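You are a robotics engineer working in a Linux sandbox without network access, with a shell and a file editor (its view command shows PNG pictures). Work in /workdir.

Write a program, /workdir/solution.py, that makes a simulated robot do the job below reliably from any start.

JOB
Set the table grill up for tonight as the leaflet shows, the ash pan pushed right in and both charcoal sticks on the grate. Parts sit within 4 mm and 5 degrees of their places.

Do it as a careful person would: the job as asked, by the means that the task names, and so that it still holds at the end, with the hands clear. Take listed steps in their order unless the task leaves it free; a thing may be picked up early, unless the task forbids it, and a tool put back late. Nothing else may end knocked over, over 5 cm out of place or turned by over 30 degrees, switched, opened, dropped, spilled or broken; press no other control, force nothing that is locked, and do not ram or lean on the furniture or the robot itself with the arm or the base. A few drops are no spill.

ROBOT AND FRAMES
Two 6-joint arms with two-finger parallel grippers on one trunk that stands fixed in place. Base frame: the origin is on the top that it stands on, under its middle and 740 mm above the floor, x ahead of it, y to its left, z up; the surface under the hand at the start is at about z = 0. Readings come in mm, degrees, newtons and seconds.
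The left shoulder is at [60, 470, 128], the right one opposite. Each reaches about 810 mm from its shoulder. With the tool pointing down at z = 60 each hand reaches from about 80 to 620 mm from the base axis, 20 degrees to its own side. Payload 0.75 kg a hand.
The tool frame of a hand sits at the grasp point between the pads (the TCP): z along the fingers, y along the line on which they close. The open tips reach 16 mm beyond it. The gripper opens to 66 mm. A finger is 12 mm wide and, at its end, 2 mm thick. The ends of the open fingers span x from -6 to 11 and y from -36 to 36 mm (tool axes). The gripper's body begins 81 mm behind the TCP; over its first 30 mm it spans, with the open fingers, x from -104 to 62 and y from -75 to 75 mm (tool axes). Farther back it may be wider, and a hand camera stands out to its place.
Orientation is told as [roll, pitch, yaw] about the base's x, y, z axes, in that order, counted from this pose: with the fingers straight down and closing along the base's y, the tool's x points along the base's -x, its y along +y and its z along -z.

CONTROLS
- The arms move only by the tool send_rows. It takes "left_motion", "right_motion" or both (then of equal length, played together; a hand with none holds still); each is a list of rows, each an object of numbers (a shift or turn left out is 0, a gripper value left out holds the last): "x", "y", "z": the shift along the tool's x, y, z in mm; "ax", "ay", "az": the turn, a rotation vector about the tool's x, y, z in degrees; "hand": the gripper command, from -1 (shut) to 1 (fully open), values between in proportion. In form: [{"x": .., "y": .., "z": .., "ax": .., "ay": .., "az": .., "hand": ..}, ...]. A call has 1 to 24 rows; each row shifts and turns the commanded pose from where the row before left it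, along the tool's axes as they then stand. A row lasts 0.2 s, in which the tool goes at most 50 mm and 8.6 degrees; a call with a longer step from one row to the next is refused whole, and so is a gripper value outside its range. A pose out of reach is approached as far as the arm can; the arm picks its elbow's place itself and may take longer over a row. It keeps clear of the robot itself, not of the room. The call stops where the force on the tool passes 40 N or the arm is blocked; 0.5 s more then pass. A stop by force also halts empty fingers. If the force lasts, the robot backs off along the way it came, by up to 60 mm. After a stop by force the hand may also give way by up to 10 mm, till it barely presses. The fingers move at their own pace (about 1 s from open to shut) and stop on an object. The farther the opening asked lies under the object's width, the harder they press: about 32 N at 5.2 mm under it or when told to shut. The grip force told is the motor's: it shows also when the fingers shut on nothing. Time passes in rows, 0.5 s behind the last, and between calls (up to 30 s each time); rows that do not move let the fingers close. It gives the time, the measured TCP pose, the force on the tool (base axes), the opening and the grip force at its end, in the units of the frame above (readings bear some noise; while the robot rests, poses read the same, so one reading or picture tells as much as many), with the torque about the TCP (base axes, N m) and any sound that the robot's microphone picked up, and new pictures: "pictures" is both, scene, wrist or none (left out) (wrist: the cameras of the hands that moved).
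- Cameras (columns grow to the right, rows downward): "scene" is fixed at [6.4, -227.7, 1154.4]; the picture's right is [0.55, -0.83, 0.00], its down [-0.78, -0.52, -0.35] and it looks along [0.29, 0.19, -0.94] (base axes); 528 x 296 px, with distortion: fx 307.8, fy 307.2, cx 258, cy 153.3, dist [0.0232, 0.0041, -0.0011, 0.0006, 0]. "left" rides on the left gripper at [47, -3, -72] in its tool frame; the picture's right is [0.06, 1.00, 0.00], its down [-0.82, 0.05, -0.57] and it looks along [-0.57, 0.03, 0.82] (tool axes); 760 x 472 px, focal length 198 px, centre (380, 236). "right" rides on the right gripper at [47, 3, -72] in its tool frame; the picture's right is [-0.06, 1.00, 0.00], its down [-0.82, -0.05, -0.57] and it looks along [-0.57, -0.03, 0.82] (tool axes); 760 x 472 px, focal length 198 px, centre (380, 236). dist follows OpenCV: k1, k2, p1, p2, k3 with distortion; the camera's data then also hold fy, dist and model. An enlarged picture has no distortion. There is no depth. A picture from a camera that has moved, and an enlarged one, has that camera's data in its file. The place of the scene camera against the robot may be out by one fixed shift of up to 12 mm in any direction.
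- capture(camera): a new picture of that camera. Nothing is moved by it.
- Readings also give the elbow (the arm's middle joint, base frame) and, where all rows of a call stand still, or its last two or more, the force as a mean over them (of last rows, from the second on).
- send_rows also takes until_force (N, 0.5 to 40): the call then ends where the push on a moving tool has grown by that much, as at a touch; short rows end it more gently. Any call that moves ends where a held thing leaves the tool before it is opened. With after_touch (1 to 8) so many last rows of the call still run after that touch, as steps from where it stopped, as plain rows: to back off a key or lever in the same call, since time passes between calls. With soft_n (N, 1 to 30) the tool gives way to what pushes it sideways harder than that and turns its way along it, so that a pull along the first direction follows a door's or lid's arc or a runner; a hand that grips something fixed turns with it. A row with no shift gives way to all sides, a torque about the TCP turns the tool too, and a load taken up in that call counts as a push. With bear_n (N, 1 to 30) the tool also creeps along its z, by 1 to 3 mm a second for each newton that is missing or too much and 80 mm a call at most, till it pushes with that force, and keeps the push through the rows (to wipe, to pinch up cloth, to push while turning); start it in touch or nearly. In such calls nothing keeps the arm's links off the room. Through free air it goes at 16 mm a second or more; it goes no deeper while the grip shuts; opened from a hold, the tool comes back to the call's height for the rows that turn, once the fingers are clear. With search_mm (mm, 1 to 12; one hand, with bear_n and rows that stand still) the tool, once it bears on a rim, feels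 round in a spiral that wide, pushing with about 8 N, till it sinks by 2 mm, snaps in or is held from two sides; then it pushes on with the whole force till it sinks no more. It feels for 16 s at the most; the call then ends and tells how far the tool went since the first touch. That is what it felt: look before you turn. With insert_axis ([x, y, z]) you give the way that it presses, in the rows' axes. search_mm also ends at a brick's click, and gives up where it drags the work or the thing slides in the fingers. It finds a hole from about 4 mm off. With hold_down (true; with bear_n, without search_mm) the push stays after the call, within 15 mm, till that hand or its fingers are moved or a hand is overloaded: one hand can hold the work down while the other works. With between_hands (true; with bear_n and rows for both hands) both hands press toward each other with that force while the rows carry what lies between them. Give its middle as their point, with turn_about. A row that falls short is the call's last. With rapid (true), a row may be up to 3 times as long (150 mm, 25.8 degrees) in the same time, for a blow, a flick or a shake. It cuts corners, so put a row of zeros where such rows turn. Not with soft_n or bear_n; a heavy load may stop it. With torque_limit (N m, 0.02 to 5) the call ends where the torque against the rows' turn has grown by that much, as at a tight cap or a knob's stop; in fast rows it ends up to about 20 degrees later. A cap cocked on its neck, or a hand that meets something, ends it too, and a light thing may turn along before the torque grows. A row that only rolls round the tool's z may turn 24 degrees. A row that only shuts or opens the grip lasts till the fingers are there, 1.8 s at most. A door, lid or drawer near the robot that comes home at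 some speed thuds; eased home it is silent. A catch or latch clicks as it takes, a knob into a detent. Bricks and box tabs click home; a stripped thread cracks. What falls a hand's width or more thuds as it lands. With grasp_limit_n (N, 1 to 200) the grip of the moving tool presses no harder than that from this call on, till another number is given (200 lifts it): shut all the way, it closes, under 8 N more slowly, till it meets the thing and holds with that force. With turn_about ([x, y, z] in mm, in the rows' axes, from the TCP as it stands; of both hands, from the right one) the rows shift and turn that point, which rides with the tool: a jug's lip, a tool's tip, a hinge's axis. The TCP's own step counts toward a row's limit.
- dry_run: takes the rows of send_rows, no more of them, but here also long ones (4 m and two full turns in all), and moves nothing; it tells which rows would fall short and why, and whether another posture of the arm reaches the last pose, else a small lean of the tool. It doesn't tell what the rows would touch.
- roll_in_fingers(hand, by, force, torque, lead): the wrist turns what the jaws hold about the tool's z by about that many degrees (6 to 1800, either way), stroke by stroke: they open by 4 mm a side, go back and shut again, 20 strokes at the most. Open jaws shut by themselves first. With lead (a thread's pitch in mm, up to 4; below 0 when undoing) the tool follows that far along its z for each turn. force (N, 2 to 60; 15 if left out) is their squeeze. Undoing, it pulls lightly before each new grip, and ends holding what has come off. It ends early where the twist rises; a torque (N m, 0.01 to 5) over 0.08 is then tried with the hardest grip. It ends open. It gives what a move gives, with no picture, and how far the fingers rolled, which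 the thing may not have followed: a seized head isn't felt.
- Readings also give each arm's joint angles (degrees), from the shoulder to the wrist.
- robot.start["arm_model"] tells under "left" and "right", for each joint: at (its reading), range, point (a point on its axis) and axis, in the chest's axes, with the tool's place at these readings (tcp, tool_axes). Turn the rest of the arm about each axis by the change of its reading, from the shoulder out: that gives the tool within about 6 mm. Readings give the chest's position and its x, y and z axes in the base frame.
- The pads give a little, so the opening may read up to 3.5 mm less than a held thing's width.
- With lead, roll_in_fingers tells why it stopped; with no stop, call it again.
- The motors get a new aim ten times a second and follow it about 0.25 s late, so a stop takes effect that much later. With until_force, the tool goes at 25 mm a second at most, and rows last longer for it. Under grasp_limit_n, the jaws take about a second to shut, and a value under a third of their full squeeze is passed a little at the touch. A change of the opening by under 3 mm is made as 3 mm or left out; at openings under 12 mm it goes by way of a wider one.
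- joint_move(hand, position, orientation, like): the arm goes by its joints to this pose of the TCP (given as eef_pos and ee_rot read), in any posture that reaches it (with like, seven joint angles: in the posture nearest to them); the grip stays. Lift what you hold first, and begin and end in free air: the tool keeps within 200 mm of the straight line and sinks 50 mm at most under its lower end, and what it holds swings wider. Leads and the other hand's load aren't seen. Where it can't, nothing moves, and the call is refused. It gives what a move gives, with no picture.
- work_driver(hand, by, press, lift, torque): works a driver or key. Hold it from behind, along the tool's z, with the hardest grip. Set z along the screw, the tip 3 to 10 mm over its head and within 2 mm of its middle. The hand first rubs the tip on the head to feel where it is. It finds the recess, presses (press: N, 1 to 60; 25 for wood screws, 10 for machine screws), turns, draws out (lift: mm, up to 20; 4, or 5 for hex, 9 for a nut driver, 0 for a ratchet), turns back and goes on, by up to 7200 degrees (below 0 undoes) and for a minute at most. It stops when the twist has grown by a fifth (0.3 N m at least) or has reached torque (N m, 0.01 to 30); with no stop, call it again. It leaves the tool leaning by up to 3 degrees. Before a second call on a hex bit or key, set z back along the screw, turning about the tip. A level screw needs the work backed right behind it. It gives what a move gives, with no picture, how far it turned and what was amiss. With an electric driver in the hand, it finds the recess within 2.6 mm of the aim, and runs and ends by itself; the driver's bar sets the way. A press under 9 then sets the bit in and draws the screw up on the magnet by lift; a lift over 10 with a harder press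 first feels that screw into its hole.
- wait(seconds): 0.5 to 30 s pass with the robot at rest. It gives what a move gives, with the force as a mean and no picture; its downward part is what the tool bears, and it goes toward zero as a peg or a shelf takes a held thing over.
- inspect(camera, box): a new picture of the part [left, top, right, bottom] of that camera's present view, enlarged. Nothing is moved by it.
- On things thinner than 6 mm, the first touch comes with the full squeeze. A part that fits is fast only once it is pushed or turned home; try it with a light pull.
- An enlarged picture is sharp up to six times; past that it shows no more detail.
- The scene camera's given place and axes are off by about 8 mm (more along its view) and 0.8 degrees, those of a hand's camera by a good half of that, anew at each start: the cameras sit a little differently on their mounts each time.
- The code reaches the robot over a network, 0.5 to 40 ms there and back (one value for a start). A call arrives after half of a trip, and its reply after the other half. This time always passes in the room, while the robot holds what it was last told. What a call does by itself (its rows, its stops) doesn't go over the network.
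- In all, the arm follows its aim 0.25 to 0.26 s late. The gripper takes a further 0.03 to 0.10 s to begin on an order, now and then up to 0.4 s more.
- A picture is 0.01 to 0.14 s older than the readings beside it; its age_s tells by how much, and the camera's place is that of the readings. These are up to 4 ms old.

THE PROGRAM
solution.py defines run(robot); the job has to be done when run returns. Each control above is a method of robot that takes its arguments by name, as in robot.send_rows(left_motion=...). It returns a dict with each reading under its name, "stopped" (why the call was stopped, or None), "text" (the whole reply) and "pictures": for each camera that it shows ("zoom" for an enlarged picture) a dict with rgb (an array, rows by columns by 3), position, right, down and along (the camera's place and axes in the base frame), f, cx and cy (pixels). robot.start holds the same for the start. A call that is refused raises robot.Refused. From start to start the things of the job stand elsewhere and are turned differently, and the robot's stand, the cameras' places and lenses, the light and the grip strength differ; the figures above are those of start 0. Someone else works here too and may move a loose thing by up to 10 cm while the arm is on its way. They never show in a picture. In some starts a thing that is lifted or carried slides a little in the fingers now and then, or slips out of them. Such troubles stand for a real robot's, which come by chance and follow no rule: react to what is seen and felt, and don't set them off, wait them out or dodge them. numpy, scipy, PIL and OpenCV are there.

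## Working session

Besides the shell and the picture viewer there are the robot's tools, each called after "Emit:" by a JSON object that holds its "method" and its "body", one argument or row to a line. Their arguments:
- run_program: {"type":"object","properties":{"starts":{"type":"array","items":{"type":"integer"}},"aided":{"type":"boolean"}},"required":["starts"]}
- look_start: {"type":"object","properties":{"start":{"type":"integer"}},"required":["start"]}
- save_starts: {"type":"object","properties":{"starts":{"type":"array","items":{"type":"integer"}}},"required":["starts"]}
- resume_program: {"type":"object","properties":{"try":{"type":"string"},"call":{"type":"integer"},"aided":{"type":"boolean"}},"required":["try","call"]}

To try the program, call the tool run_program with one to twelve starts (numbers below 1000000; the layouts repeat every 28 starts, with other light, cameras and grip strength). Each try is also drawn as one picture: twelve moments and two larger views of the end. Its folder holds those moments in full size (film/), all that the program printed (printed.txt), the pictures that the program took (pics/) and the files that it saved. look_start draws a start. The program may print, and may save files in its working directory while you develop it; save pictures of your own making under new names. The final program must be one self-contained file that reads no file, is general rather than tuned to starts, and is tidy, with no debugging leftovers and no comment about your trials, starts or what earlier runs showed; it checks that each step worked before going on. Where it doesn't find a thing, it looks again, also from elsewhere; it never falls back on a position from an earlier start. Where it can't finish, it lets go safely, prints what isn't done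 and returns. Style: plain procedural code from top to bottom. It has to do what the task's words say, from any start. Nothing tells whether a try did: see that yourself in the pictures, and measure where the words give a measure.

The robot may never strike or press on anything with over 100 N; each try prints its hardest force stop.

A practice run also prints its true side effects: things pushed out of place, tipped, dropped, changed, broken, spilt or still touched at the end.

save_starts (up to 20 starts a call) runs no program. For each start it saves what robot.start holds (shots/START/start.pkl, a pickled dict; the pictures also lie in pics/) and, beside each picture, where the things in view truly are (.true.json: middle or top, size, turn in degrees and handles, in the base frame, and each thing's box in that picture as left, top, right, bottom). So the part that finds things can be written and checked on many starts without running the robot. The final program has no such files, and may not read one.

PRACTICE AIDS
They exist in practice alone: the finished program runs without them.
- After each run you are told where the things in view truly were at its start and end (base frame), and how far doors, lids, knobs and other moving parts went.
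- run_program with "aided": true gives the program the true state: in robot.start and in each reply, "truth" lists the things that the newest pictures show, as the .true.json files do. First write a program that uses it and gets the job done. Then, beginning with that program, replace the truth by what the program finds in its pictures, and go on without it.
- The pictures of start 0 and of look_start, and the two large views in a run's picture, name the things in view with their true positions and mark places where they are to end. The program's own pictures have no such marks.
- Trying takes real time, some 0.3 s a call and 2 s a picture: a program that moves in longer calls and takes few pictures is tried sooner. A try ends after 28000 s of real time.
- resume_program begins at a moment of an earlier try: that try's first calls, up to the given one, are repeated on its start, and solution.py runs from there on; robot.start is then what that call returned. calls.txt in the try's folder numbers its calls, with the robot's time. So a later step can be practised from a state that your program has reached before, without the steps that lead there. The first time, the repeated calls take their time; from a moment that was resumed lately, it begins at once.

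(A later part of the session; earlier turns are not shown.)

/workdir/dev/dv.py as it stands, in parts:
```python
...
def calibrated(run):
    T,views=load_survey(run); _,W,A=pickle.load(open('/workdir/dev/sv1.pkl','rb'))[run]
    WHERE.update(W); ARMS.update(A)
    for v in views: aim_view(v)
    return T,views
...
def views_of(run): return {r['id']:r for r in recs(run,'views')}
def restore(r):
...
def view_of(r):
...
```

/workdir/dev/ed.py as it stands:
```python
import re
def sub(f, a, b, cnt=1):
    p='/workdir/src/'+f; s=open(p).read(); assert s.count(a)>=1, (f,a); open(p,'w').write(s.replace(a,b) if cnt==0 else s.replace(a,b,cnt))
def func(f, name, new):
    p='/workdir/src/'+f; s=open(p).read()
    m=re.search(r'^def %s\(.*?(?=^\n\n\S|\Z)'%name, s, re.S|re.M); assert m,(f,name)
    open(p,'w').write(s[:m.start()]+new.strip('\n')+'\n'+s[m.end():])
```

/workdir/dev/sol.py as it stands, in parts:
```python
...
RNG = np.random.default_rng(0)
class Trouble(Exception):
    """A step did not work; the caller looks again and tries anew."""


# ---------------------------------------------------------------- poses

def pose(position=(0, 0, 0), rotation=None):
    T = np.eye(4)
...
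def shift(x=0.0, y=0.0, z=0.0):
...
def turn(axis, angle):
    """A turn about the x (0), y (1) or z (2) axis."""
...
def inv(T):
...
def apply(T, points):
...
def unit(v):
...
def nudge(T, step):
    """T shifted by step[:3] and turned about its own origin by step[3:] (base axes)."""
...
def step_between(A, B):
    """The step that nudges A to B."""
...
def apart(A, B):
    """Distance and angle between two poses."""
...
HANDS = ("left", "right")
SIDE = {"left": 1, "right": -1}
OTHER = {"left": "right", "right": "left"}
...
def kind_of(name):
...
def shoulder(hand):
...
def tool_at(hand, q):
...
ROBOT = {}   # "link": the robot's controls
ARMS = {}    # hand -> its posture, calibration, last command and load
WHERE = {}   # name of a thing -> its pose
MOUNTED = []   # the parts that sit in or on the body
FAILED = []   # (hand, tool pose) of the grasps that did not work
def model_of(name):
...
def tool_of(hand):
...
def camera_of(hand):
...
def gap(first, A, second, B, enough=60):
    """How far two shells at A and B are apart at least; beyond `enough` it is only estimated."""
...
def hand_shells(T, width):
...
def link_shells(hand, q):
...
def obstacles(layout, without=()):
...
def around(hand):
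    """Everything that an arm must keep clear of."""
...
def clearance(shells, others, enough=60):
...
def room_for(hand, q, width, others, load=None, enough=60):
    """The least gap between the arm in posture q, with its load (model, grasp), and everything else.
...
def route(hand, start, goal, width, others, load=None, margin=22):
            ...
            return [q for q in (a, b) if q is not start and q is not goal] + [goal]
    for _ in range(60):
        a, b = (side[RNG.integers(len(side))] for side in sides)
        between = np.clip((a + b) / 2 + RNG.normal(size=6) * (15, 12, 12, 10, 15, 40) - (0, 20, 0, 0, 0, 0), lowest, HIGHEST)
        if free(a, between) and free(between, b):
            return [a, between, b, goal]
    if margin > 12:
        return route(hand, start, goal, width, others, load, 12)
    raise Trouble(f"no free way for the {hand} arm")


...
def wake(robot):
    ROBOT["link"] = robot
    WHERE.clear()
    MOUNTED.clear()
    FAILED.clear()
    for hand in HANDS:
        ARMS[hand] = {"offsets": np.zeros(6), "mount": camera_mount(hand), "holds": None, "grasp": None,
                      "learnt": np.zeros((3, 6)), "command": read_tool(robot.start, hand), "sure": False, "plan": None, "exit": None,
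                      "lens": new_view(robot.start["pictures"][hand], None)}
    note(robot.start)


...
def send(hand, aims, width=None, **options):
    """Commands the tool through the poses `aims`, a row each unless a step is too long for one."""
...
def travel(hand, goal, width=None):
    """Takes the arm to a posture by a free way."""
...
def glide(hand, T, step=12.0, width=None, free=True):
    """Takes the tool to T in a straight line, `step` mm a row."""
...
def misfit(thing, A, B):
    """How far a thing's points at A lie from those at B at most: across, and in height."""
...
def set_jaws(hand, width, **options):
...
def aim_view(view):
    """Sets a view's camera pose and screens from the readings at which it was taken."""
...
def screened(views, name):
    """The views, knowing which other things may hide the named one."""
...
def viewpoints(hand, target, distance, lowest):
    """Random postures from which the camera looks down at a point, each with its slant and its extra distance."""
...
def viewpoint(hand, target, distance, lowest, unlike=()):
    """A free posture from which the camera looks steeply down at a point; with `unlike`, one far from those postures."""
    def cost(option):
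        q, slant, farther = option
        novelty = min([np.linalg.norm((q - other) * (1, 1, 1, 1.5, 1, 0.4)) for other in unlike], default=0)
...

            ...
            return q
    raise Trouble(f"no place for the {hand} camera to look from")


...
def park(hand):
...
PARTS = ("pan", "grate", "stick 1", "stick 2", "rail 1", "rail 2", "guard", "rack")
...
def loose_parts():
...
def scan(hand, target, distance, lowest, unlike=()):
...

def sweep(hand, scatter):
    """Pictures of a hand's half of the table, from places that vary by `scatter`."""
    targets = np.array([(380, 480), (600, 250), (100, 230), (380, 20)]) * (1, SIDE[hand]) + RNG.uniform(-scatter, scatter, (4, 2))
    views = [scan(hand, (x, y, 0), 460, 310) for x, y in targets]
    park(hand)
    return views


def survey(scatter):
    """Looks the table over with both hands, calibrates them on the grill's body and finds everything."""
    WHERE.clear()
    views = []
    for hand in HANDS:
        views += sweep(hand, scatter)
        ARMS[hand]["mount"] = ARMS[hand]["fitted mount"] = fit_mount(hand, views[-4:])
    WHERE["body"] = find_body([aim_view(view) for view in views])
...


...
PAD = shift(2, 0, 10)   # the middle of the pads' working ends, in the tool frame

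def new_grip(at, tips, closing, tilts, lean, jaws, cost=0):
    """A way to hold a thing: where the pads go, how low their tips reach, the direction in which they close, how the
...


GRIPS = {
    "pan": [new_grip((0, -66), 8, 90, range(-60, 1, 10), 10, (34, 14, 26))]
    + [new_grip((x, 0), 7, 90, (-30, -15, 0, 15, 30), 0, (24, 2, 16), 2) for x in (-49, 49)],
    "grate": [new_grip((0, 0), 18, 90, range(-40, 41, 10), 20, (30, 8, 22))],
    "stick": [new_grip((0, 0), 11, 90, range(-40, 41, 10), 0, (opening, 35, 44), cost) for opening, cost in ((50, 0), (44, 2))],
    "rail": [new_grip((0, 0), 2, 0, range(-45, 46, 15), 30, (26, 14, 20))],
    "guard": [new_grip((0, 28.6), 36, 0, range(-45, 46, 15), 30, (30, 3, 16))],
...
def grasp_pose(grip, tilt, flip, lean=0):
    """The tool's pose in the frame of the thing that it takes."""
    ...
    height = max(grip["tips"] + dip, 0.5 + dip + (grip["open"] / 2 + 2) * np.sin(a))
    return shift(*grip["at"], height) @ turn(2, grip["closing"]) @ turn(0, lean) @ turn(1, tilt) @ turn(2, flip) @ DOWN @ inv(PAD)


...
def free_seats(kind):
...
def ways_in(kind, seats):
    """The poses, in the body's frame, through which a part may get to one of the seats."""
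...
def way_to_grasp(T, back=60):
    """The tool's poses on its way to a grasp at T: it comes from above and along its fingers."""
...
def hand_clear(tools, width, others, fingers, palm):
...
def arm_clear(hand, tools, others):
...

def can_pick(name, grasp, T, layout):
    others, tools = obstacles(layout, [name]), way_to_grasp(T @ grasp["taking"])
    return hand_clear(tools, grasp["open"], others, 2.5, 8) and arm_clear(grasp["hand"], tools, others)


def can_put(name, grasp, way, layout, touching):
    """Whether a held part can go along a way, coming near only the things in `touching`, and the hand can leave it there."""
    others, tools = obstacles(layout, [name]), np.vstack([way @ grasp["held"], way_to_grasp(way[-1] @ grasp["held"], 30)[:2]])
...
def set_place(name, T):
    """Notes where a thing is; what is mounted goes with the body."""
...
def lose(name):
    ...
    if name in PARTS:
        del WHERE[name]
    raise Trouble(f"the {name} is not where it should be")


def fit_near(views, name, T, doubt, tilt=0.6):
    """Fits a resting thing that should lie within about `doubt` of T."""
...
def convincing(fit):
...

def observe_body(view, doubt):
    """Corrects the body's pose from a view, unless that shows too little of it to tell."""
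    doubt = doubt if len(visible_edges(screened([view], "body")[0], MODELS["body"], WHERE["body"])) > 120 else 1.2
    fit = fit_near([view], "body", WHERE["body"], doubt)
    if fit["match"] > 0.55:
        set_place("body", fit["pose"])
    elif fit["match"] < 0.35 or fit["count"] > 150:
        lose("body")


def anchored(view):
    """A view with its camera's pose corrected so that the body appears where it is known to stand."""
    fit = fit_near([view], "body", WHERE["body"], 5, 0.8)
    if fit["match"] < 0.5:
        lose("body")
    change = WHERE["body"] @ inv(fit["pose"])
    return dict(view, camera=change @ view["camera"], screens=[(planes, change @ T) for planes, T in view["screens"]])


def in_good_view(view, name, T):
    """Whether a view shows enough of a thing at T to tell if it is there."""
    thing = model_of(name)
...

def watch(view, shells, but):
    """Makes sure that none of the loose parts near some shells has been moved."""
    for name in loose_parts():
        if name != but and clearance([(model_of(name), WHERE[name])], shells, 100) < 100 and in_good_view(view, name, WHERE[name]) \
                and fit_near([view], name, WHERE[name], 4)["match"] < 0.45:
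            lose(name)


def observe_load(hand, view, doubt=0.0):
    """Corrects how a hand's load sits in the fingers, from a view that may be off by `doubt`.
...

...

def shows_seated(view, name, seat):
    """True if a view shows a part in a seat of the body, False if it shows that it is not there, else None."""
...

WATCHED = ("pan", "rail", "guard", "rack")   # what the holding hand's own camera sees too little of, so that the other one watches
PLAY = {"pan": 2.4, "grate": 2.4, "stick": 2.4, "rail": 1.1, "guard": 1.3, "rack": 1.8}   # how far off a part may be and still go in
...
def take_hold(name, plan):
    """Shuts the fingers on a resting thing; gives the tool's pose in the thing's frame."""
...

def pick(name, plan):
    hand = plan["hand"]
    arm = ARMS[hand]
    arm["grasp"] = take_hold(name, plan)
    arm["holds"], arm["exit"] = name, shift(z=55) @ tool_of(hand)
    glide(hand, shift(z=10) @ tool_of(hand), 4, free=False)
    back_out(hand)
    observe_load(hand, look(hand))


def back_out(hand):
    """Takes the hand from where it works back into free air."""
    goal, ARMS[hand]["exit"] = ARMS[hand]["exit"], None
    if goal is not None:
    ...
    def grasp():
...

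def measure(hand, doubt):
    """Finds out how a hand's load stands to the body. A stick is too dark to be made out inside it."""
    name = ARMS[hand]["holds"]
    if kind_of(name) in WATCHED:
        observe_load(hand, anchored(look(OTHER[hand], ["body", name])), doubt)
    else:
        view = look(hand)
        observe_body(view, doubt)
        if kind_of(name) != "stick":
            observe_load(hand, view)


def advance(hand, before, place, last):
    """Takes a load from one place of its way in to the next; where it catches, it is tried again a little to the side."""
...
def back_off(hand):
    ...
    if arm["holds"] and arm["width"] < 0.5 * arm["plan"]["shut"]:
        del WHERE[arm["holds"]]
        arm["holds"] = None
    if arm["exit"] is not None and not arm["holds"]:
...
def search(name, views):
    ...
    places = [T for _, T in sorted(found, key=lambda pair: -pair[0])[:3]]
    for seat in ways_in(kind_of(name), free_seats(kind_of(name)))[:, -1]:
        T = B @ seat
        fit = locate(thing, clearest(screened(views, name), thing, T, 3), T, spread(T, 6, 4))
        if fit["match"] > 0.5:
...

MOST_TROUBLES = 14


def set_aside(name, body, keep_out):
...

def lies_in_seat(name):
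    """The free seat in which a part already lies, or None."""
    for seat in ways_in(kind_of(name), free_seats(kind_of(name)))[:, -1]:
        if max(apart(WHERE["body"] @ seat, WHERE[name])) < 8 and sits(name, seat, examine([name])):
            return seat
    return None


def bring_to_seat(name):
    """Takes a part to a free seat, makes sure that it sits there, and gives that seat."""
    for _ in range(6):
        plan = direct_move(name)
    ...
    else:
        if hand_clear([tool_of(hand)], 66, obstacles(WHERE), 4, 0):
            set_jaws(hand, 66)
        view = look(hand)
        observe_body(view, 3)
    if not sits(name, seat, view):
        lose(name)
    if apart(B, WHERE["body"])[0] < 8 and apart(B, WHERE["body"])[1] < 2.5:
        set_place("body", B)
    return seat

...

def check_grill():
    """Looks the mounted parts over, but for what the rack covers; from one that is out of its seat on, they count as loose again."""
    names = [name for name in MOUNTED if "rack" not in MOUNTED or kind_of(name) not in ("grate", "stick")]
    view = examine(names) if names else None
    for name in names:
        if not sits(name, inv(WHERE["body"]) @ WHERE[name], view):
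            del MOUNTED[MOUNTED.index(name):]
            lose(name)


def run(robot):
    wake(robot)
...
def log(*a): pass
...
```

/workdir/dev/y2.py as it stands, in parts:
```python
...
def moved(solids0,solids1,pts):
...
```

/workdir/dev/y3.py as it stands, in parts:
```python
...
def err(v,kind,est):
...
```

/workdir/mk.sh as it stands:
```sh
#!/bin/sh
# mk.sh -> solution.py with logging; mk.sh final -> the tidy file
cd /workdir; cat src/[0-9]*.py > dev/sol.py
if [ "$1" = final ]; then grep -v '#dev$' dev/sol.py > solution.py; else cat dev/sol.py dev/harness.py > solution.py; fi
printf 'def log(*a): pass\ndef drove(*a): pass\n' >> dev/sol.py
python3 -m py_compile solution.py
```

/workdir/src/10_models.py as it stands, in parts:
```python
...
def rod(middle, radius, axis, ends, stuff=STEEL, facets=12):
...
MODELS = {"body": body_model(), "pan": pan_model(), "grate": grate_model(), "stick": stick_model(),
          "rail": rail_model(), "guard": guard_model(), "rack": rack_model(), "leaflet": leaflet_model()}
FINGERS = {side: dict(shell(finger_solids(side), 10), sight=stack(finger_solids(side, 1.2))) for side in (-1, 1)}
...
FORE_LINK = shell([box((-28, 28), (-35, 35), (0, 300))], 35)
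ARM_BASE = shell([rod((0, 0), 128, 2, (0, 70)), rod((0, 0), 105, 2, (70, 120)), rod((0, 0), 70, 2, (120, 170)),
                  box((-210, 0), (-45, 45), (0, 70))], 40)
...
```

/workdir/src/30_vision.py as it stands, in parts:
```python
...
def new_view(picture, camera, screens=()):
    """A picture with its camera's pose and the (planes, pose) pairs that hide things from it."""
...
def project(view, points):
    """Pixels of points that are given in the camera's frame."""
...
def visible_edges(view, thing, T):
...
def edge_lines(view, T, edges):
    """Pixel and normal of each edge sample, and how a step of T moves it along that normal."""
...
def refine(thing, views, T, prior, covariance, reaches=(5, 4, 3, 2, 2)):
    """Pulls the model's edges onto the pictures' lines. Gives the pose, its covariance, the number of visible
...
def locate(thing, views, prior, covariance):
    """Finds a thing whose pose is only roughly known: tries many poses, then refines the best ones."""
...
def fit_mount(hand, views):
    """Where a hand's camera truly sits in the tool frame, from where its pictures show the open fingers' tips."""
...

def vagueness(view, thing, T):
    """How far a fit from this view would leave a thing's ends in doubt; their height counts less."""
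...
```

```bash
cd /workdir/dev; export OMP_NUM_THREADS=1 OPENBLAS_NUM_THREADS=1; cat > /tmp/e2.py <<'E'
import sys; sys.path.insert(0,'/workdir/dev')
from ed import *
func('00_head.py','spread','''
def lever(A, B):
    """How a step of the pose A moves a pose B that rides on it."""
    J = np.eye(6)
    J[:3, 3:] = np.radians(np.cross(np.eye(3), B[:3, 3] - A[:3, 3]).T)
    return J


def spread(T, shifts, turns, about=None):
    """Covariance of a step of T, for given deviations along and about the axes of the pose `about`."""
    about = pose(T[:3, 3]) if about is None else about
    J = lever(about, T) @ np.kron(np.eye(2), about[:3, :3])
    return J @ np.diag(np.r_[np.ones(3) * shifts, np.ones(3) * turns] ** 2) @ J.T
''')
func('30_vision.py','vagueness','''
def blind_spot(view, T):
    """What even a good fit in a view leaves in doubt of a thing at T: most of all, its distance."""
    ray = np.r_[unit(T[:3, 3] - view["camera"][:3, 3]), 0, 0, 0]
    return 16 * np.outer(ray, ray) + spread(T, 0.2, 0.1)
''')
func('60_look.py','look','''
def framing(view, places):
    """The part [left, top, right, bottom] of a view that shows some things at their places."""
    pixels = project(view, np.vstack([apply(inv(view["camera"]) @ T, model_of(name)["points"]) for name, T in places.items()]))
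    size = np.array(view["image"].shape[1::-1])
    part = size * np.clip(1.15 * (np.ptp(pixels, axis=0) / size).max(), 0.2, 1)
    corner = np.clip((pixels.min(0) + pixels.max(0) - part) / 2, 0, size - part)
    return np.r_[corner, corner + part].round().astype(int)


def look(hand, names=()):
    """A picture from a hand's camera; with the names of things, enlarged to the part that shows them."""
    if names:
        send(hand, [ARMS[hand]["command"]])
        part = framing(dict(ARMS[hand]["lens"], camera=camera_of(hand)), {name: WHERE[name] for name in names})
        picture = ROBOT["link"].inspect(camera=hand, box=part.tolist())["pictures"]["zoom"]
    else:
        picture = send(hand, [ARMS[hand]["command"]], pictures="wrist")["pictures"][hand]
    return aim_view(dict(new_view(picture, None), hand=hand, read={h: ARMS[h]["read"] for h in HANDS}, widths={h: ARMS[h]["width"] for h in HANDS}))
''')
func('60_look.py','vantage','''
def insight(view, name, T):
    """How much a view tells of how a part at T stands to the body, as the inverse of a covariance."""
    def doubt(name, T):
        slope = edge_lines(view, T, visible_edges(screened([view], name)[0], model_of(name), T))[2]
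        return np.linalg.inv(0.05 * slope.T @ slope + 0.001 * np.eye(6))

    J = lever(WHERE["body"], T)
    return np.linalg.inv(doubt(name, T) + J @ doubt("body", WHERE["body"]) @ J.T + blind_spot(view, T))


def vantage(hand, scenes, known):
    """A free posture from which an enlarged picture adds most to what is `known` of how some parts stand to the body.
    Each scene has the other arm's posture and the parts' poses at a moment that is to be watched."""
    other, B = OTHER[hand], WHERE["body"]
    busy = [shell for q, _ in scenes for shell in link_shells(other, q) + hand_shells(tool_at(other, q), 66)]
    target = np.mean([apply(B, (0, 0, 90))] + [T[:3, 3] for T in scenes[0][1].values()], 0)
    free = (q for q, _, _ in viewpoints(hand, target, 320, 170) if room_for(hand, q, 66, around(hand) + busy, None, 50) > 48)

    def cost(q):
        total = 0.0005 * np.abs(q - ARMS[hand]["q"]).sum()
        for working, parts in scenes:
            view = aim_view(dict(ARMS[hand]["lens"], hand=hand, widths={hand: 66, other: ARMS[other]["width"]},
                                 read={hand: q - ARMS[hand]["offsets"], other: working - ARMS[other]["offsets"]}))
            left, top, right, _ = framing(view, dict(parts, body=B))
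            gain = view["image"].shape[1] / (right - left)
            view.update(f=view["f"] * gain, centre=(view["centre"] - (left, top)) * gain)
            total += sum(np.sqrt(np.diag(np.linalg.inv(known[name] + insight(view, name, T))) @ (1, 1, 0.5, 1, 1, 4)) for name, T in parts.items())
        return total

    best = min(itertools.islice(free, 60), key=cost, default=None)
    if best is None:
        raise Trouble(f"no place for the {hand} camera to watch from")
    log("vantage", hand, best, round(cost(best), 2), apply(inv(B) @ tool_at(hand, best), ARMS[hand]["mount"][:3, 3]).round())  #dev
    return best
''')
func('70_survey.py','sweep','''
def sweep(hand, scatter):
    """Pictures of a hand's half of the table, from places that vary by `scatter`."""
    views = []
    for x, y in np.array([(380, 480), (600, 250), (100, 230), (380, 20)]) * (1, SIDE[hand]) + RNG.uniform(-scatter, scatter, (4, 2)):
        with contextlib.suppress(Unreachable):
            views.append(scan(hand, (x, y, 0), 460, 310))
    park(hand)
    return views + [look(hand)] * (len(views) < 4)
''')
sub('00_head.py','''tries anew."""
''','''tries anew."""


class Unreachable(Trouble):
    """An arm has no place to go to, or no way there; it has not moved."""
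''')
sub('40_room.py','raise Trouble(f"no free way','raise Unreachable(f"no free way')
sub('60_look.py','raise Trouble(f"no place for','raise Unreachable(f"no place for',0)
sub('70_survey.py','fit_mount(hand, views[-4:])','fit_mount(hand, [view for view in views if view["hand"] == hand])')
sub('40_room.py','''did not work
''','''did not work
MISSED = []   # (name, pose) of each part that was not seen where it should have been
''')
sub('50_motion.py','''    WHERE.clear()
    MOUNTED.clear()
    FAILED.clear()
''','''    for notes in (WHERE, MOUNTED, FAILED, MISSED):
        notes.clear()
''')
func('78_observe.py','lose','''
def forget(name):
    """Gives up what was known of a part's place, so that it is searched for."""
    MISSED.append((name, WHERE.pop(name)))


def lose(name):
    if name in PARTS:
        forget(name)
    raise Trouble(f"the {name} is not where it should be")
''')
func('78_observe.py','observe_body','''
def observe_body(view, doubt):
    """Corrects the body's pose from a view, unless that shows too little of it to tell; gives the pose's covariance."""
    doubt = doubt if len(visible_edges(screened([view], "body")[0], MODELS["body"], WHERE["body"])) > 120 else min(doubt, 1.2)
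    fit = fit_near([view], "body", WHERE["body"], doubt)
    if fit["match"] > 0.55:
        set_place("body", fit["pose"])
        return 4 * fit["covariance"] + spread(WHERE["body"], 0.25, 0.1)
    if fit["match"] < 0.35 or fit["count"] > 150:
        lose("body")
    return spread(WHERE["body"], 2, 0.5)
''')
func('78_observe.py','anchored','''
def anchored(view):
    """A view with its camera's pose corrected so that the body appears where it is known to stand."""
    B = WHERE["body"]
    fit = locate(MODELS["body"], screened([view], "body"), B, spread(B, 2.5, 0.5, view["camera"]) + spread(B, (3, 3, 1.5), (0.6, 0.6, 1.5)))
    log("anchor", "body", fit, B, view)  #dev
    if fit["match"] < 0.5:
        lose("body")
    change = B @ inv(fit["pose"])
    return dict(view, camera=change @ view["camera"], screens=[(planes, change @ T) for planes, T in view["screens"]])
''')
func('78_observe.py','watch','''
def watch(view, shells, but):
    """Makes sure that none of the loose parts near some shells has been moved. One that was missed before
    and then found in the same place is just hard to see."""
    for name, T in list(WHERE.items()):
        if name in loose_parts() and name != but and clearance([(model_of(name), T)], shells, 100) < 100 and in_good_view(view, name, T) \\
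                and all(other != name or apart(T, place)[0] > 10 for other, place in MISSED) and fit_near([view], name, T, 4)["match"] < 0.45:
            lose(name)
''')
func('78_observe.py','observe_load','''
def set_load(hand, T):
    ARMS[hand]["grasp"], WHERE[ARMS[hand]["holds"]] = inv(T) @ tool_of(hand), T


def observe_load(hand, view):
    """Corrects how a hand's load sits in the fingers, from its own view. The larger a slip, the more clearly it has to fit better."""
    def merit(fit):
        return fit["match"] + 0.4 * fit["worst"]

    name, pad = ARMS[hand]["holds"], tool_of(hand) @ PAD
    T, thing, views = WHERE[name], model_of(name), screened([view], name)
    fit = refine(thing, views, T, T, spread(T, (0.8, 0.4, 0.8), (0.5, 0.7, 0.5), pad))
    for shifts, turns in (((1.5, 0.7, 1.5), (2, 3, 1.5)), ((7, 1, 7), (6, 12, 3)), ((10, 1, 10), (8, 30, 4))):
        if fit["match"] < 0.55 or turns[1] < 30:
            wider = locate(thing, views, T, spread(T, shifts, turns, pad))
            fit = wider if merit(wider) > merit(fit) + 0.09 else fit
    log("load", name, fit, T, view)  #dev
    if fit["match"] < 0.42:
        raise Trouble(f"the {name} is not in the {hand} hand as it should be")
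    set_load(hand, fit["pose"])


def load_doubt(T, tool):
    """What a hand's own camera leaves in doubt of its load at T: most of all, how that has slid between the pads."""
    return spread(T, (2.5, 0.25, 2.5), (0.5, 1.5, 0.2), tool @ PAD)


def cross_check(hand, body_doubt):
    """Corrects how a hand's load stands to the body, from the other hand's view. Each gives way by as much as it is in doubt."""
    name = ARMS[hand]["holds"]
    T, B, view = WHERE[name], WHERE["body"], anchored(look(OTHER[hand], ["body", name]))
    J, doubt = lever(B, T), load_doubt(T, tool_of(hand))
    whole = doubt + J @ body_doubt @ J.T + blind_spot(view, T)
    fit = locate(model_of(name), screened([view], name), T, whole)
    log("cross", name, fit, T, view)  #dev
    if convincing(fit):
        pull = np.linalg.solve(whole, step_between(T, fit["pose"]))
        set_place("body", nudge(B, -body_doubt @ J.T @ pull))
        set_load(hand, nudge(T, doubt @ pull))
        log("merged", name, dict(fit, pose=WHERE[name]), T, view)  #dev
''')
func('78_observe.py','examine','''
def examine(names, views=()):
    """An enlarged view of some parts at the body, from the place where it adds most to the given views."""
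    places = {name: WHERE[name] for name in names}
    known = {name: np.linalg.inv(spread(T, 2.5, 1.3)) + sum(insight(view, name, T) for view in views) for name, T in places.items()}
    for hand in sorted(HANDS, key=lambda hand: np.linalg.norm(shoulder(hand) - WHERE["body"][:3, 3])):
        park(OTHER[hand])
        with contextlib.suppress(Unreachable):
            travel(hand, vantage(hand, [(ARMS[OTHER[hand]]["q"], places)], known), 66)
            return anchored(look(hand, ["body"] + names))
    raise Unreachable("no hand gets to a place to look from")
''')
func('78_observe.py','shows_seated','')
func('78_observe.py','sits','''
def sits(name, seat, views, limit=3.3):
    """Whether a part is within a limit of a seat of the body. Unless the views show it there, more are taken.
    A part that is not there has its place noted, or is forgotten if it does not show at all."""
    for more in (2, 1, 0):
        fit = fit_near(views, name, WHERE["body"] @ seat, 2.5, 1.3)
        place = inv(WHERE["body"]) @ fit["pose"]
        log("sits", name, step_between(place, seat), misfit(model_of(name), place, seat))  #dev
        if convincing(fit) and max(apart(place, seat)) < limit and misfit(model_of(name), place, seat)[1] < limit + 0.5:
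            return True
        if more:
            views = views + [examine([name], views)]
    if convincing(fit):
        WHERE[name] = fit["pose"]
    elif fit["match"] < 0.35 and fit["count"] > 40:
        forget(name)
    else:
        return True
    return False
''')
sub('80_handle.py','WATCHED = ("pan", "rail"','WATCHED = ("rail"')
func('80_handle.py','pick','''
def pick(name, plan):
    """Takes a part up, or the pan out of its slot."""
    hand = plan["hand"]
    arm = ARMS[hand]
    arm["grasp"] = take_hold(name, plan)
    place = inv(WHERE["body"]) @ WHERE[name]
    out = WHERE["body"][:3, :3] @ (0, -172 - place[1, 3], 3) if name == "pan" and place[2, 3] > 15 else np.array([0, 0, 55])
    arm["holds"], arm["exit"] = name, shift(*out) @ tool_of(hand)
    glide(hand, shift(*(10 * unit(out))) @ tool_of(hand), 4, free=False)
    back_out(hand)
    observe_load(hand, look(hand))
''')
func('80_handle.py','measure','''
def measure(hand, doubt):
    """Finds out how a hand's load stands to the body. A stick is too dark to be made out inside it."""
    kind, view = kind_of(ARMS[hand]["holds"]), look(hand)
    body_doubt = observe_body(view, doubt)
    if kind != "stick":
        observe_load(hand, view)
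    if kind in WATCHED:
        cross_check(hand, body_doubt)
''')
sub('80_handle.py','''    if kind_of(name) in WATCHED:
        travel(OTHER[hand], vantage(OTHER[hand], [(qs[k], {name: plan["way"][k]}) for k in (1, -1)]), 66)
        measure(hand, 4)
    else:
        observe_body(view, 5)
''','''    body_doubt = observe_body(view, 5)
    if kind_of(name) in WATCHED:
        known = {name: np.linalg.inv(load_doubt(plan["way"][-1], tools[-1]))}
        travel(OTHER[hand], vantage(OTHER[hand], [(qs[k], {name: plan["way"][k]}) for k in (1, -1)], known), 66)
        cross_check(hand, body_doubt)
''')
sub('85_recover.py','''        del WHERE[arm["holds"]]
''','''        forget(arm["holds"])
''')
sub('85_recover.py','''            del WHERE[name]
''','''            forget(name)
''')
sub('85_recover.py','''    for seat in ways_in(kind_of(name), free_seats(kind_of(name)))[:, -1]:
        T = B @ seat
        fit''','''    for T in list(B @ ways_in(kind_of(name), free_seats(kind_of(name)))[:, -1]) + [T for other, T in MISSED if other == name][-1:]:
        fit''')
func('90_run.py','lies_in_seat','''
def lies_in_seat(name):
    """The free seat in which a part already lies, or None."""
    for seat in ways_in(kind_of(name), free_seats(kind_of(name)))[:, -1]:
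        if max(apart(WHERE["body"] @ seat, WHERE[name])) < 8:
            if sits(name, seat, [examine([name])]):
                return seat
            if name not in WHERE:
                raise Trouble(f"the {name} is not where it should be")
    return None
''')
sub('90_run.py','''    if kind_of(name) in WATCHED:
        view = anchored(look(OTHER[hand], ["body", name]))
    else:
        if hand_clear([tool_of(hand)], 66, obstacles(WHERE), 4, 0):
            set_jaws(hand, 66)
        view = look(hand)
        observe_body(view, 3)
    if not sits(name, seat, view):
        lose(name)
''','''    if hand_clear([tool_of(hand)], 66, obstacles(WHERE), 4, 0):
        set_jaws(hand, 66)
    views = [look(hand)]
    observe_body(views[0], 3)
    if kind_of(name) in WATCHED:
        views.append(anchored(look(OTHER[hand], ["body", name])))
    if not sits(name, seat, views):
        raise Trouble(f"the {name} does not sit as it should")
''')
func('90_run.py','check_grill','''
def check_grill():
    """Looks the mounted parts over, but for what the rack covers. One that is out of its seat counts as loose again,
    and so does what lies over it."""
    names = [name for name in MOUNTED if "rack" not in MOUNTED or kind_of(name) not in ("grate", "stick")]
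    views = [examine(names)] if names else []
    for name in names:
        if not sits(name, inv(WHERE["body"]) @ WHERE[name], views, 4.2):
            MOUNTED[:] = [other for other in MOUNTED if other != name and kind_of(other) not in OVER.get(kind_of(name), ())]
            raise Trouble(f"the {name} is out of its seat")
''')
sub('90_run.py','MOST_TROUBLES = 14\n','MOST_TROUBLES = 14\nOVER = {"grate": ("stick", "rail", "rack"), "stick": ("rail", "rack"), "rail": ("rack",)}   # what lies over a part once it is in\n')
# stick by its flats
func('75_plan.py','new_grip','''
def new_grip(at, tips, closing, tilts, lean, jaws, cost=0, roll=0):
    """A way to hold a thing: where the pads go, how low their tips reach, the direction in which they close, how the
    tool may tilt about that direction and lean across it, the openings for coming, holding and leaving, and how far
    the gripped faces are rolled from upright."""
    return dict(zip(("open", "shut", "free"), jaws), at=at, tips=tips, closing=closing, tilts=tilts, lean=lean, cost=cost, roll=roll)
''')
sub('75_plan.py','''for opening, cost in ((50, 0), (44, 2))],''','''for opening, cost in ((50, 0), (44, 2))]
    + [new_grip((2 * side, 0), 13, 90, (-20, 0, 20), 0, (41, 30.5, 39), 4, 30 * side) for side in (-1, 1)],''')
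sub('75_plan.py','turn(0, lean) @','turn(0, lean + grip["roll"]) @')
func('75_plan.py','can_pick','''
def can_pick(name, grasp, T, layout):
    others, tools = obstacles(layout, [name]), way_to_grasp(T @ grasp["taking"])
    parts, lifted = [(model_of(other), layout[other]) for other in PARTS if other in layout and other != name], shift(z=30) @ T
    return (hand_clear(tools, grasp["open"], others, 2.5, 8) and arm_clear(grasp["hand"], tools, others)
            and (name == "pan" or clearance([(model_of(name), lifted)], parts, 0) > -3))
''')
sub('10_models.py','rod((0, 0), 128, 2, (0, 70)), rod((0, 0), 105, 2, (70, 120)), rod((0, 0), 70, 2, (120, 170))','rod((0, 0), 132, 2, (0, 73)), rod((0, 0), 109, 2, (73, 123)), rod((0, 0), 74, 2, (123, 170))')
E
python3 /tmp/e2.py; cd ..; python3 - <<'E'
import re,glob
for p in glob.glob('/workdir/src/*.py'):
    s=open(p).read(); s=re.sub(r'\n{4,}','\n\n\n',s); open(p,'w').write(s)
E
./mk.sh; python3 dev/names.py dev/sol.py; cat dev/pl2.py; cd dev; python3 - <<'E'
from dv import *
for g in GRIPS['stick'][2:]:
    T=grasp_pose(g,0,0); print(T[:3,2], apply(T,PAD[:3,3]), [apply(T@shift(y=s*41/2),FINGERS[s]['points'])[:,2].min() for s in (-1,1)], [gap(FINGERS[s],T@shift(y=s*41/2),MODELS['stick'],np.eye(4)) for s in (-1,1)], apply(inv(T),(0,0,15.6)))
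E
```

```text
unused local axis in prism
unused local ends in prism
unused local n1 in edge_samples
unused local n2 in edge_samples
unused local soft in edge_samples
unused local spacing in shell
unused local s in jacobian
unused local lines in line_distances
unused local blur in locate
unused local rotations in locate
unused local width in hand_screens
unused local width in hand_shells
unused local without in obstacles
unused local others in clearance
unused local hand in line_path
unused local raised in route
unused local lifts in route
unused local T in free
unused local name in screened
unused local others in screened
unused local floor in calibrate
unused local errors in unpack
unused local arms in misses
unused local places in misses
unused local cameras in misses
unused local shifts in sightings_of
unused local turns in sightings_of
unused local T in sightings_of
unused local thing in sightings_of
unused local kind in grasps_of
unused local most_lean in grasps_of
unused local T in twins
unused local taken in free_seats
unused local kind in ways_in
unused local T in pick_options
unused local ways in direct_move
unused local ways in move_aside
unused local others in seatings
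unused local B in pan_lane
unused local bodies in in_the_way
unused local views in examine
unused local qs in put_in
unused local scatter in look_over
unused local a in log
unused local a in drove
unused ['_', 'drift', 'finger_solids', 'heading', 'length', 'run']
# offline dry run of the top-level planning with perfect execution
import sol
from dv import *
def fmt(B): return '(%d,%d,%d)'%(B[0,3],B[1,3],yaw_of(B))
def lean(p): return np.degrees(np.arcsin(abs(p['taking'][2,1])))
S=[]
sol.pick=lambda n,p: None
def pd(n,p): WHERE[n]=p['way'][-1]; S.append('%s>%s%s%s'%(n[:3],p['hand'][0].upper(),'%d'%round(lean(p)) if lean(p)>1 else '','s' if n=='pan' and p['at'][0] else ''))
sol.put_down=pd
def db(s): set_place('body',s['path'][-1]); S.append('tow'+s['hand'][0]+fmt(WHERE['body']))
sol.draw_body=db
def pi(n,p): S.append('%s:%s'%(n[:3],p['hand'][0])); return inv(WHERE['body'])@p['way'][-1]
sol.put_in=pi; sol.sits=lambda *a:True; sol.look=lambda *h:None; sol.anchored=lambda v:v; sol.observe_body=lambda *a:None; sol.set_jaws=lambda *a:None
sol.tool_of=lambda h:shift(z=500)
for st in map(int,sys.argv[1:]):
    L=layout_of(st); WHERE.clear(); WHERE.update(L); MOUNTED.clear(); t0=time.time(); S[:]=[fmt(L['body'])]
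    try:
        while loose_parts():
            mount(loose_parts()[0])
    except Trouble as t: S.append('FAIL '+str(t))
    print(st,' '.join(S),'%.0fs'%(time.time()-t0),flush=True)
[ 0.5  -0.   -0.87] [-2.  0. 19.] [np.float64(24.053847577293368), np.float64(2.45384757729337)] [np.float32(4.8794937), np.float32(4.9435925)] [ 2.   -0.03 13.94]
[-0.5   0.   -0.87] [ 2.  0. 19.] [np.float64(2.45384757729337), np.float64(24.053847577293368)] [np.float32(4.9435925), np.float32(4.8794937)] [ 2.    0.03 13.94]
```

```bash
cd /workdir/dev; export OMP_NUM_THREADS=1 OPENBLAS_NUM_THREADS=1; (python3 pl2.py $(seq 0 27) > /tmp/pl.txt 2>&1 &) ; cat > y4.py <<'E'
from y3 import *
import sol
def go(run,a,b):
    h=a['hand']; name=a['arms'][h]['holds']; k=kind_of(name)
    restore(b); own=view_of(a); side=view_of(b); sol.look=lambda *x: side
    bd=observe_body(own,4); observe_load(h,own); e0=err(b,k,inv(WHERE['body'])@WHERE[name]); p0=inv(WHERE['body'])@WHERE[name]
    cross_check(h,bd); p=inv(WHERE['body'])@WHERE[name]
    print(run,a['id'],b['id'],name,'own',e0,'merged',err(b,k,p),'place',step_between(np.eye(4),p),'bd',np.sqrt(np.diag(bd)),'f%.0f d%.0f'%(b['f'],apart(side['camera'],WHERE[name])[0]))
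V=views_of('024_start131')
for i in (2,3,4,5): go('024',V[1],V[i])
for run in sorted(glob.glob('/workdir/runs/023_*')):
    run=os.path.basename(run); V=views_of(run); n=0
    for i in sorted(V)[:-1]:
        a,b=V[i],V.get(i+1); h=a['hand']; name=a['arms'][h]['holds']
        if not b or not name or b['hand']==h or b['arms'][h]['holds']!=name or np.abs(a['read'][h]-b['read'][h]).max()>.5 or kind_of(name)=='pan': continue
        try: go(run[-3:],a,b)
        except Trouble as t: print(run,i,t)
E
python3 y4.py
```

```text
024 1 2 rail 1 own [ 3.  -0.7  2.1  0.3  2.7] merged [ 0.5 -0.6 -0.4  0.2  2.8] place [ -2.5 -35.2 130.6  -2.8   0.4  -0.8] bd [0.8 1.  0.5 0.5 0.4 0.3] f554 d457
024 1 3 rail 1 own [ 1.7 -0.5 -0.1  0.3  0.9] merged [ 0.1 -0.2 -1.3  0.3  1.4] place [ -2.9 -34.7 130.7  -1.4   0.1  -0.7] bd [0.8 1.  0.5 0.5 0.4 0.3] f703 d456
024 1 4 rail 1 own [ 1.8 -0.5 -0.   0.3  0.7] merged [-0.2 -0.5 -0.5  0.3  0.8] place [ -3.2 -34.9 131.5  -0.7   0.4  -0.7] bd [0.8 1.  0.5 0.5 0.4 0.3] f984 d628
024 1 5 rail 1 own [ 1.9 -0.5  0.   0.3  0.8] merged [-0.2 -0.5 -0.1  0.3  0.9] place [ -3.1 -34.9 131.9  -0.8   0.5  -0.7] bd [0.9 1.  0.5 0.5 0.4 0.3] f348 d365
116 87 88 rail 1 own [ 2.4 -0.7  1.4  0.6  0.6] merged [-0.9 -0.8  0.6  0.5 -0.3] place [  0.9  36.9 154.6   0.2  -1.7   0.5] bd [1.6 1.3 0.6 0.6 0.6 0.3] f336 d275
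116 109 110 rail 2 own [ 1.1 -0.1  2.5  0.6  3.9] merged [ 0.3 -0.2  0.2  0.7  3.4] place [  -0.7  -40.4  151.2   -0.8   -5.3 -179.2] bd [1.2 1.4 0.7 0.6 0.5 0.3] f317 d253
116 128 129 guard own [-2.   0.5  0.1 -0.1  0.2] merged [-0.5  0.2  0.2 -0.1  0.3] place [  1.7  45.  172.2   0.2  -0.2  -0.1] bd [1.5 1.4 1.  0.7 0.6 0.3] f329 d286
116 140 141 rack own [ 1.2 -0.3 -2.   0.9  0.9] merged [ 0.2 -1.1 -0.4  0.9  0.2] place [ -2.2  -0.4 161.6  -0.1  -0.1  -0.1] bd [0.9 1.7 1.  0.8 1.  0.2] f358 d299
116 194 195 rail 2 own [ 2.8 -0.8  2.   0.7  1.1] merged [-0.1 -0.4  0.2  0.7 -0.5] place [ -5.9 -33.9 154.2   0.6  -0.6 179.7] bd [1.3 1.1 0.8 0.6 0.6 0.3] f356 d315
116 204 205 rack own [ 1.5 -0.8 -0.7  0.9 -0.2] merged [ 0.2 -0.4 -0.5  0.8 -0.4] place [ -2.1   0.3 161.3  -0.2  -0.5  -0.2] bd [0.8 1.7 1.  0.8 1.  0.2] f294 d256
129 155 156 rail 1 own [-3.1 -0.5 -1.1  0.2 -0.6] merged [-1.1 -0.8 -0.9  0.2 -0.4] place [  1.1 -35.4 149.1   0.   -0.6   0.2] bd [2.9 1.  0.5 0.5 0.4 0.4] f328 d287
129 170 171 rail 2 own [ 0.2  0.1  1.9 -0.7 -0.6] merged [ 0.2  0.2  0.6 -0.5  0. ] place [  2.8  39.2 144.6  -0.4  -1.   -0.5] bd [3.4 1.2 0.6 0.6 0.4 0.4] f395 d271
129 187 188 guard own [-0.2 -2.6  3.5  0.1  1.9] merged [-1.3 -2.4  0.7  0.1  1.7] place [ -1.1  42.1 171.8  -1.7   0.1   0.1] bd [1.3 0.6 0.5 0.3 0.5 0.3] f253 d271
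129 197 198 rack own [-0.8 -0.   2.3 -0.3  0.3] merged [-0.5  0.1  0.6 -0.3  0.2] place [ -2.    1.  159.6   0.    0.2  -0.3] bd [0.7 1.7 1.1 0.8 1.2 0.2] f371 d288
131 73 74 rail 1 own [-1.7 -0.3  0.4  0.3  0.3] merged [-0.3 -0.2 -0.8  0.3 -0.4] place [  1.5 -37.2 156.2  -0.5  -3.5  -0.7] bd [0.5 0.8 0.4 0.5 0.3 0.2] f277 d294
131 107 108 rail 1 own [ 1.1 -0.7  3.  -0.5  2.1] merged [ 0.5 -0.7 -0.6 -0.4  1.2] place [  4.4 -38.1 154.4  -2.   -2.5  -0.4] bd [0.5 0.8 0.4 0.4 0.3 0.2] f341 d296
131 141 142 rail 1 own [ 0.7  0.1  4.5 -0.5  1. ] merged [-0.1  0.1  0.3 -0.6 -0.1] place [  3.1 -38.4 150.3  -0.2  -1.9  -0.6] bd [0.5 0.9 0.4 0.5 0.3 0.2] f310 d286
131 201 202 rail 1 own [-0.1  0.2 -0.7 -0.4 -0.7] merged [-1.   0.3 -0.2 -0.3 -0.7] place [  0.3 -36.7 147.8  -0.2   0.3  -0.3] bd [1.9 0.9 0.5 0.5 0.5 0.3] f270 d274
131 216 217 rail 2 own [ 5.3 -0.2  1.3 -0.2  0.7] merged [ 0.9 -0.2 -0.4 -0.3  0.6] place [  0.5  37.  151.6  -0.6  -0.1  -0.3] bd [0.5 0.6 0.4 0.3 0.4 0.2] f407 d304
131 237 238 guard own [-1.  -1.4 -0.8  0.5  0.8] merged [ 0.3 -1.3  0.5  0.4  1.1] place [  0.3  43.2 171.5   1.    0.5   0.4] bd [0.7 1.2 0.9 0.4 0.6 0.3] f330 d268
131 253 254 rack own [-0.1 -0.8 -0.4 -0.4 -0.2] merged [-1.   0.1 -0.4 -0.4  0.5] place [  0.6   3.7 163.2   0.9  -1.2  -0.4] bd [0.8 1.6 0.9 0.8 0.8 0.2] f281 d261
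135 233 234 rail 1 own [-5.  -0.4 -0.   0.1  0.8] merged [-0.2 -0.9 -0.7  0.1  1.8] place [  1.4 -38.1 147.3   3.5   1.6   0.1] bd [1.6 1.3 0.5 0.5 0.5 0.3] f374 d297
135 242 243 rail 2 own [-0.9 -0.5  0.7  0.1  0.2] merged [-0.3  0.  -0.3  0.1  0.5] place [ -4.8  39.6 150.7   0.3   1.5   0. ] bd [0.9 1.1 0.6 0.6 0.5 0.3] f318 d265
138 126 127 rail 1 own [-2.4 -0.2  2.3  0.3  4.5] merged [ 1.2  0.7 -0.4  0.3  3.7] place [  3.2 -36.  148.6   3.7  -0.1   0.3] bd [1.5 1.3 0.6 0.5 0.5 0.3] f452 d281
138 139 140 rail 2 own [2.4 0.1 2.8 1.  0.3] merged [ 0.2  0.6 -0.6  1.  -0.3] place [  4.3  35.  155.4  -0.2  -2.7  -0. ] bd [1.5 0.9 0.7 0.6 0.5 0.2] f538 d256
138 164 165 guard own [ 1.5 -0.6  6.9  1.8 -3.2] merged [-0.3 -0.3  0.7  0.9 -0.7] place [ -0.6  44.1 163.7  -0.5  -4.2  -1.2] bd [1.5 2.5 1.2 0.6 0.7 0.6] f327 d270
138 180 181 rack own [-0.4  0.5 -0.9 -0.5  0.1] merged [ 0.8 -0.1 -0.9 -0.3  0.7] place [  1.1   0.4 162.2   0.1   0.7  -0.3] bd [1.  1.6 1.  0.9 1.1 0.2] f316 d254
```

```bash
cd /workdir/dev; export OMP_NUM_THREADS=1 OPENBLAS_NUM_THREADS=1; cat > /tmp/e3.py <<'E'
import sys; sys.path.insert(0,'/workdir/dev')
from ed import *
func('78_observe.py','load_doubt','')
sub('78_observe.py','def observe_load(','''def in_fingers(hand, T, shifts=(2.5, 0.25, 2.5), turns=(0.5, 1.5, 0.2)):
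    """Covariance of a load at T that may have slid and swung between the pads, which close along y; a rail cannot roll there.
    By default, it is what the hand's own camera leaves in doubt."""
    pad = T @ ARMS[hand]["grasp"] @ PAD
    along, rolls = unit(np.cross(pad[:3, 1], T[:3, 2])), kind_of(ARMS[hand]["holds"]) != "rail"
    return spread(T, shifts, (turns[0] if rolls else 0.05, *turns[1:]), pose(pad[:3, 3], np.c_[along, pad[:3, 1], np.cross(along, pad[:3, 1])]))


def observe_load(''')
sub('78_observe.py','''    name, pad = ARMS[hand]["holds"], tool_of(hand) @ PAD
''','''    name = ARMS[hand]["holds"]
''')
sub('78_observe.py','spread(T, (0.8, 0.4, 0.8), (0.5, 0.7, 0.5), pad)','in_fingers(hand, T, (0.8, 0.4, 0.8), (0.5, 0.7, 0.5))')
sub('78_observe.py','spread(T, shifts, turns, pad)','in_fingers(hand, T, shifts, turns)')
sub('78_observe.py','load_doubt(T, tool_of(hand))','in_fingers(hand, T)')
sub('80_handle.py','load_doubt(plan["way"][-1], tools[-1])','in_fingers(hand, plan["way"][-1])')
import re,glob
for p in glob.glob('/workdir/src/*.py'):
    s=open(p).read(); s=re.sub(r'\n{4,}','\n\n\n',s); open(p,'w').write(s)
E
python3 /tmp/e3.py; sleep 200; cat /tmp/pl.txt; cd ..; ./mk.sh; python3 dev/names.py dev/sol.py | grep -v "unused local"
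```

```text
0 (182,87,-92) sti>R rai>R towl(228,66,-116) pan>R pan:l gra:l sti>R sti:r sti>R sti:l rai:r rai:r gua:r rac:l 12s
1 (241,20,122) pan>Rs pan:l gra:l sti:r sti:r rai:l rai:r gua:r rac:l 1s
2 (556,-102,29) rai>R5 towr(461,-182,10) gua>R pan:r gra>L gra:r sti:r sti:r rai:r rai:r gua:r rac>L rac:r 5s
3 (499,115,177) rai>L towl(389,28,179) towl(314,15,-159) pan>R pan:l gra:l sti>R30 sti:r sti:r rai:l rai:r gua:r rac:l 5s
4 (578,-90,152) rac>L towr(454,-24,152) towl(354,0,-179) pan>Rs pan:l gra:l sti:r sti:r rai:r rai:r gua:r rac:l 4s
5 (297,-35,-28) sti>R pan>Rs pan:r gra:l sti:r sti:r rai:r rai:r gua>R gua:l rac:l 1s
6 (213,34,155) pan>Rs pan:l gra:l sti:r sti:r rai:r rai:r gua:r rac:l 1s
7 (391,-74,-11) pan>Rs pan:r gra>L gra:r sti:r sti:r rai:r rai:r gua>R gua:r rac>L rac:r 1s
8 (409,6,117) rai>R towl(281,-7,134) towl(258,-27,149) pan>Rs pan:l gra:l sti>R30 sti:r sti:r rai:r rai:r gua:r rac:l 6s
9 (514,-64,25) towr(390,-53,5) towr(351,-21,-5) pan>Rs pan:r gra:l sti:r sti:r rai:r rai:r gua>R5 gua:l rac:l 5s
10 (344,89,-86) pan>R pan:l gra:l sti:l sti:r rai:r rai:r gua>R20 gua:l rac:l 1s
11 (389,-17,179) pan>R5 pan:l gra:l sti:r sti:r rai:r rai:r gua:r rac:l 1s
12 (243,-79,127) pan>Rs pan:l gra>L gra:r sti:r sti:r rai:r rai:r gua:r rac>L rac:r 1s
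13 (408,32,-1) sti>R pan:r gra:l sti:r sti>R sti:l rai:r rai>L15 rai:l gua>R15 gua:l rac:l 2s
14 (385,172,-91) pan:l gra:l sti:l sti>R sti:l rai:l rai>L20 rai:l gua:l rac:l 1s
15 (267,97,-5) sti>R pan:r gra:l sti:r sti:r rai:r rai>R15 rai:l gua>R gua:l rac:l 2s
16 (470,16,173) sti>R towl(394,11,-165) pan>R pan:l gra:l sti:r sti>R sti:l rai>R25 rai:r rai:r gua:r rac:l 5s
17 (603,203,-154) rai>L towl(483,211,-174) pan:l gra:l sti:l sti>R sti:l rai:l rai:l gua>R15 gua:l rac:l 5s
18 (429,213,146) gua>R25 towl(420,191,151) pan:l gra:l sti:l sti>R sti:l rai:l rai>R rai:l gua:l rac:l 5s
19 (389,-56,-21) sti>R pan>Rs pan:r gra>L gra:r sti:r sti:r rai:r rai:r gua>R gua:l rac>L rac:r 2s
20 (320,-54,-6) pan>Rs pan:r gra:l sti:r sti:r rai:r rai:r gua>R gua:r rac>L rac:l 1s
21 (490,-132,-168) towr(431,-144,-167) pan>Rs pan:l gra>L gra:r sti:r sti:r rai:r rai:r gua:r rac>L rac:r 4s
22 (475,102,83) pan>R rai>R rai>R gua>R towl(374,4,85) towr(294,-42,55) pan:r gra:l sti:r sti:r rai:r rai:r gua:r rac:l 5s
23 (220,-21,23) pan>Rs pan:r gra:l sti:r sti>R sti:r rai>R15 rai:r rai:r gua>R5 gua:r rac:l 2s
24 (222,-29,98) towr(172,-16,73) pan>R10 pan:r gra:l sti:r sti:r rai:r rai:r gua>R gua:l rac:l 4s
25 (438,214,-170) pan:l gra:l sti:l sti>R sti:l rai:l rai:l gua>R gua:l rac:l 1s
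26 (374,-89,-28) sti>R pan>Rs pan:r gra>L gra:r sti:r sti:r rai:r rai>R20 rai:r gua>R gua:l rac>L rac:r 2s
27 (395,-59,-4) pan>R pan:r gra>L gra:r sti:r sti:r rai:r rai:r gua:r rac:l 1s
unused ['_', 'drift', 'finger_solids', 'heading', 'length', 'run']
```

```bash
cd /workdir; cp -r src /tmp/src_bak4; ./mk.sh; sed -i 's/> 1700/> 1900/' dev/harness.py; ./mk.sh; df -h /workdir | tail -1; du -sh runs
```

```text
/dev/vda        252G  5.7G   76G   7% /
4.2G	runs
```

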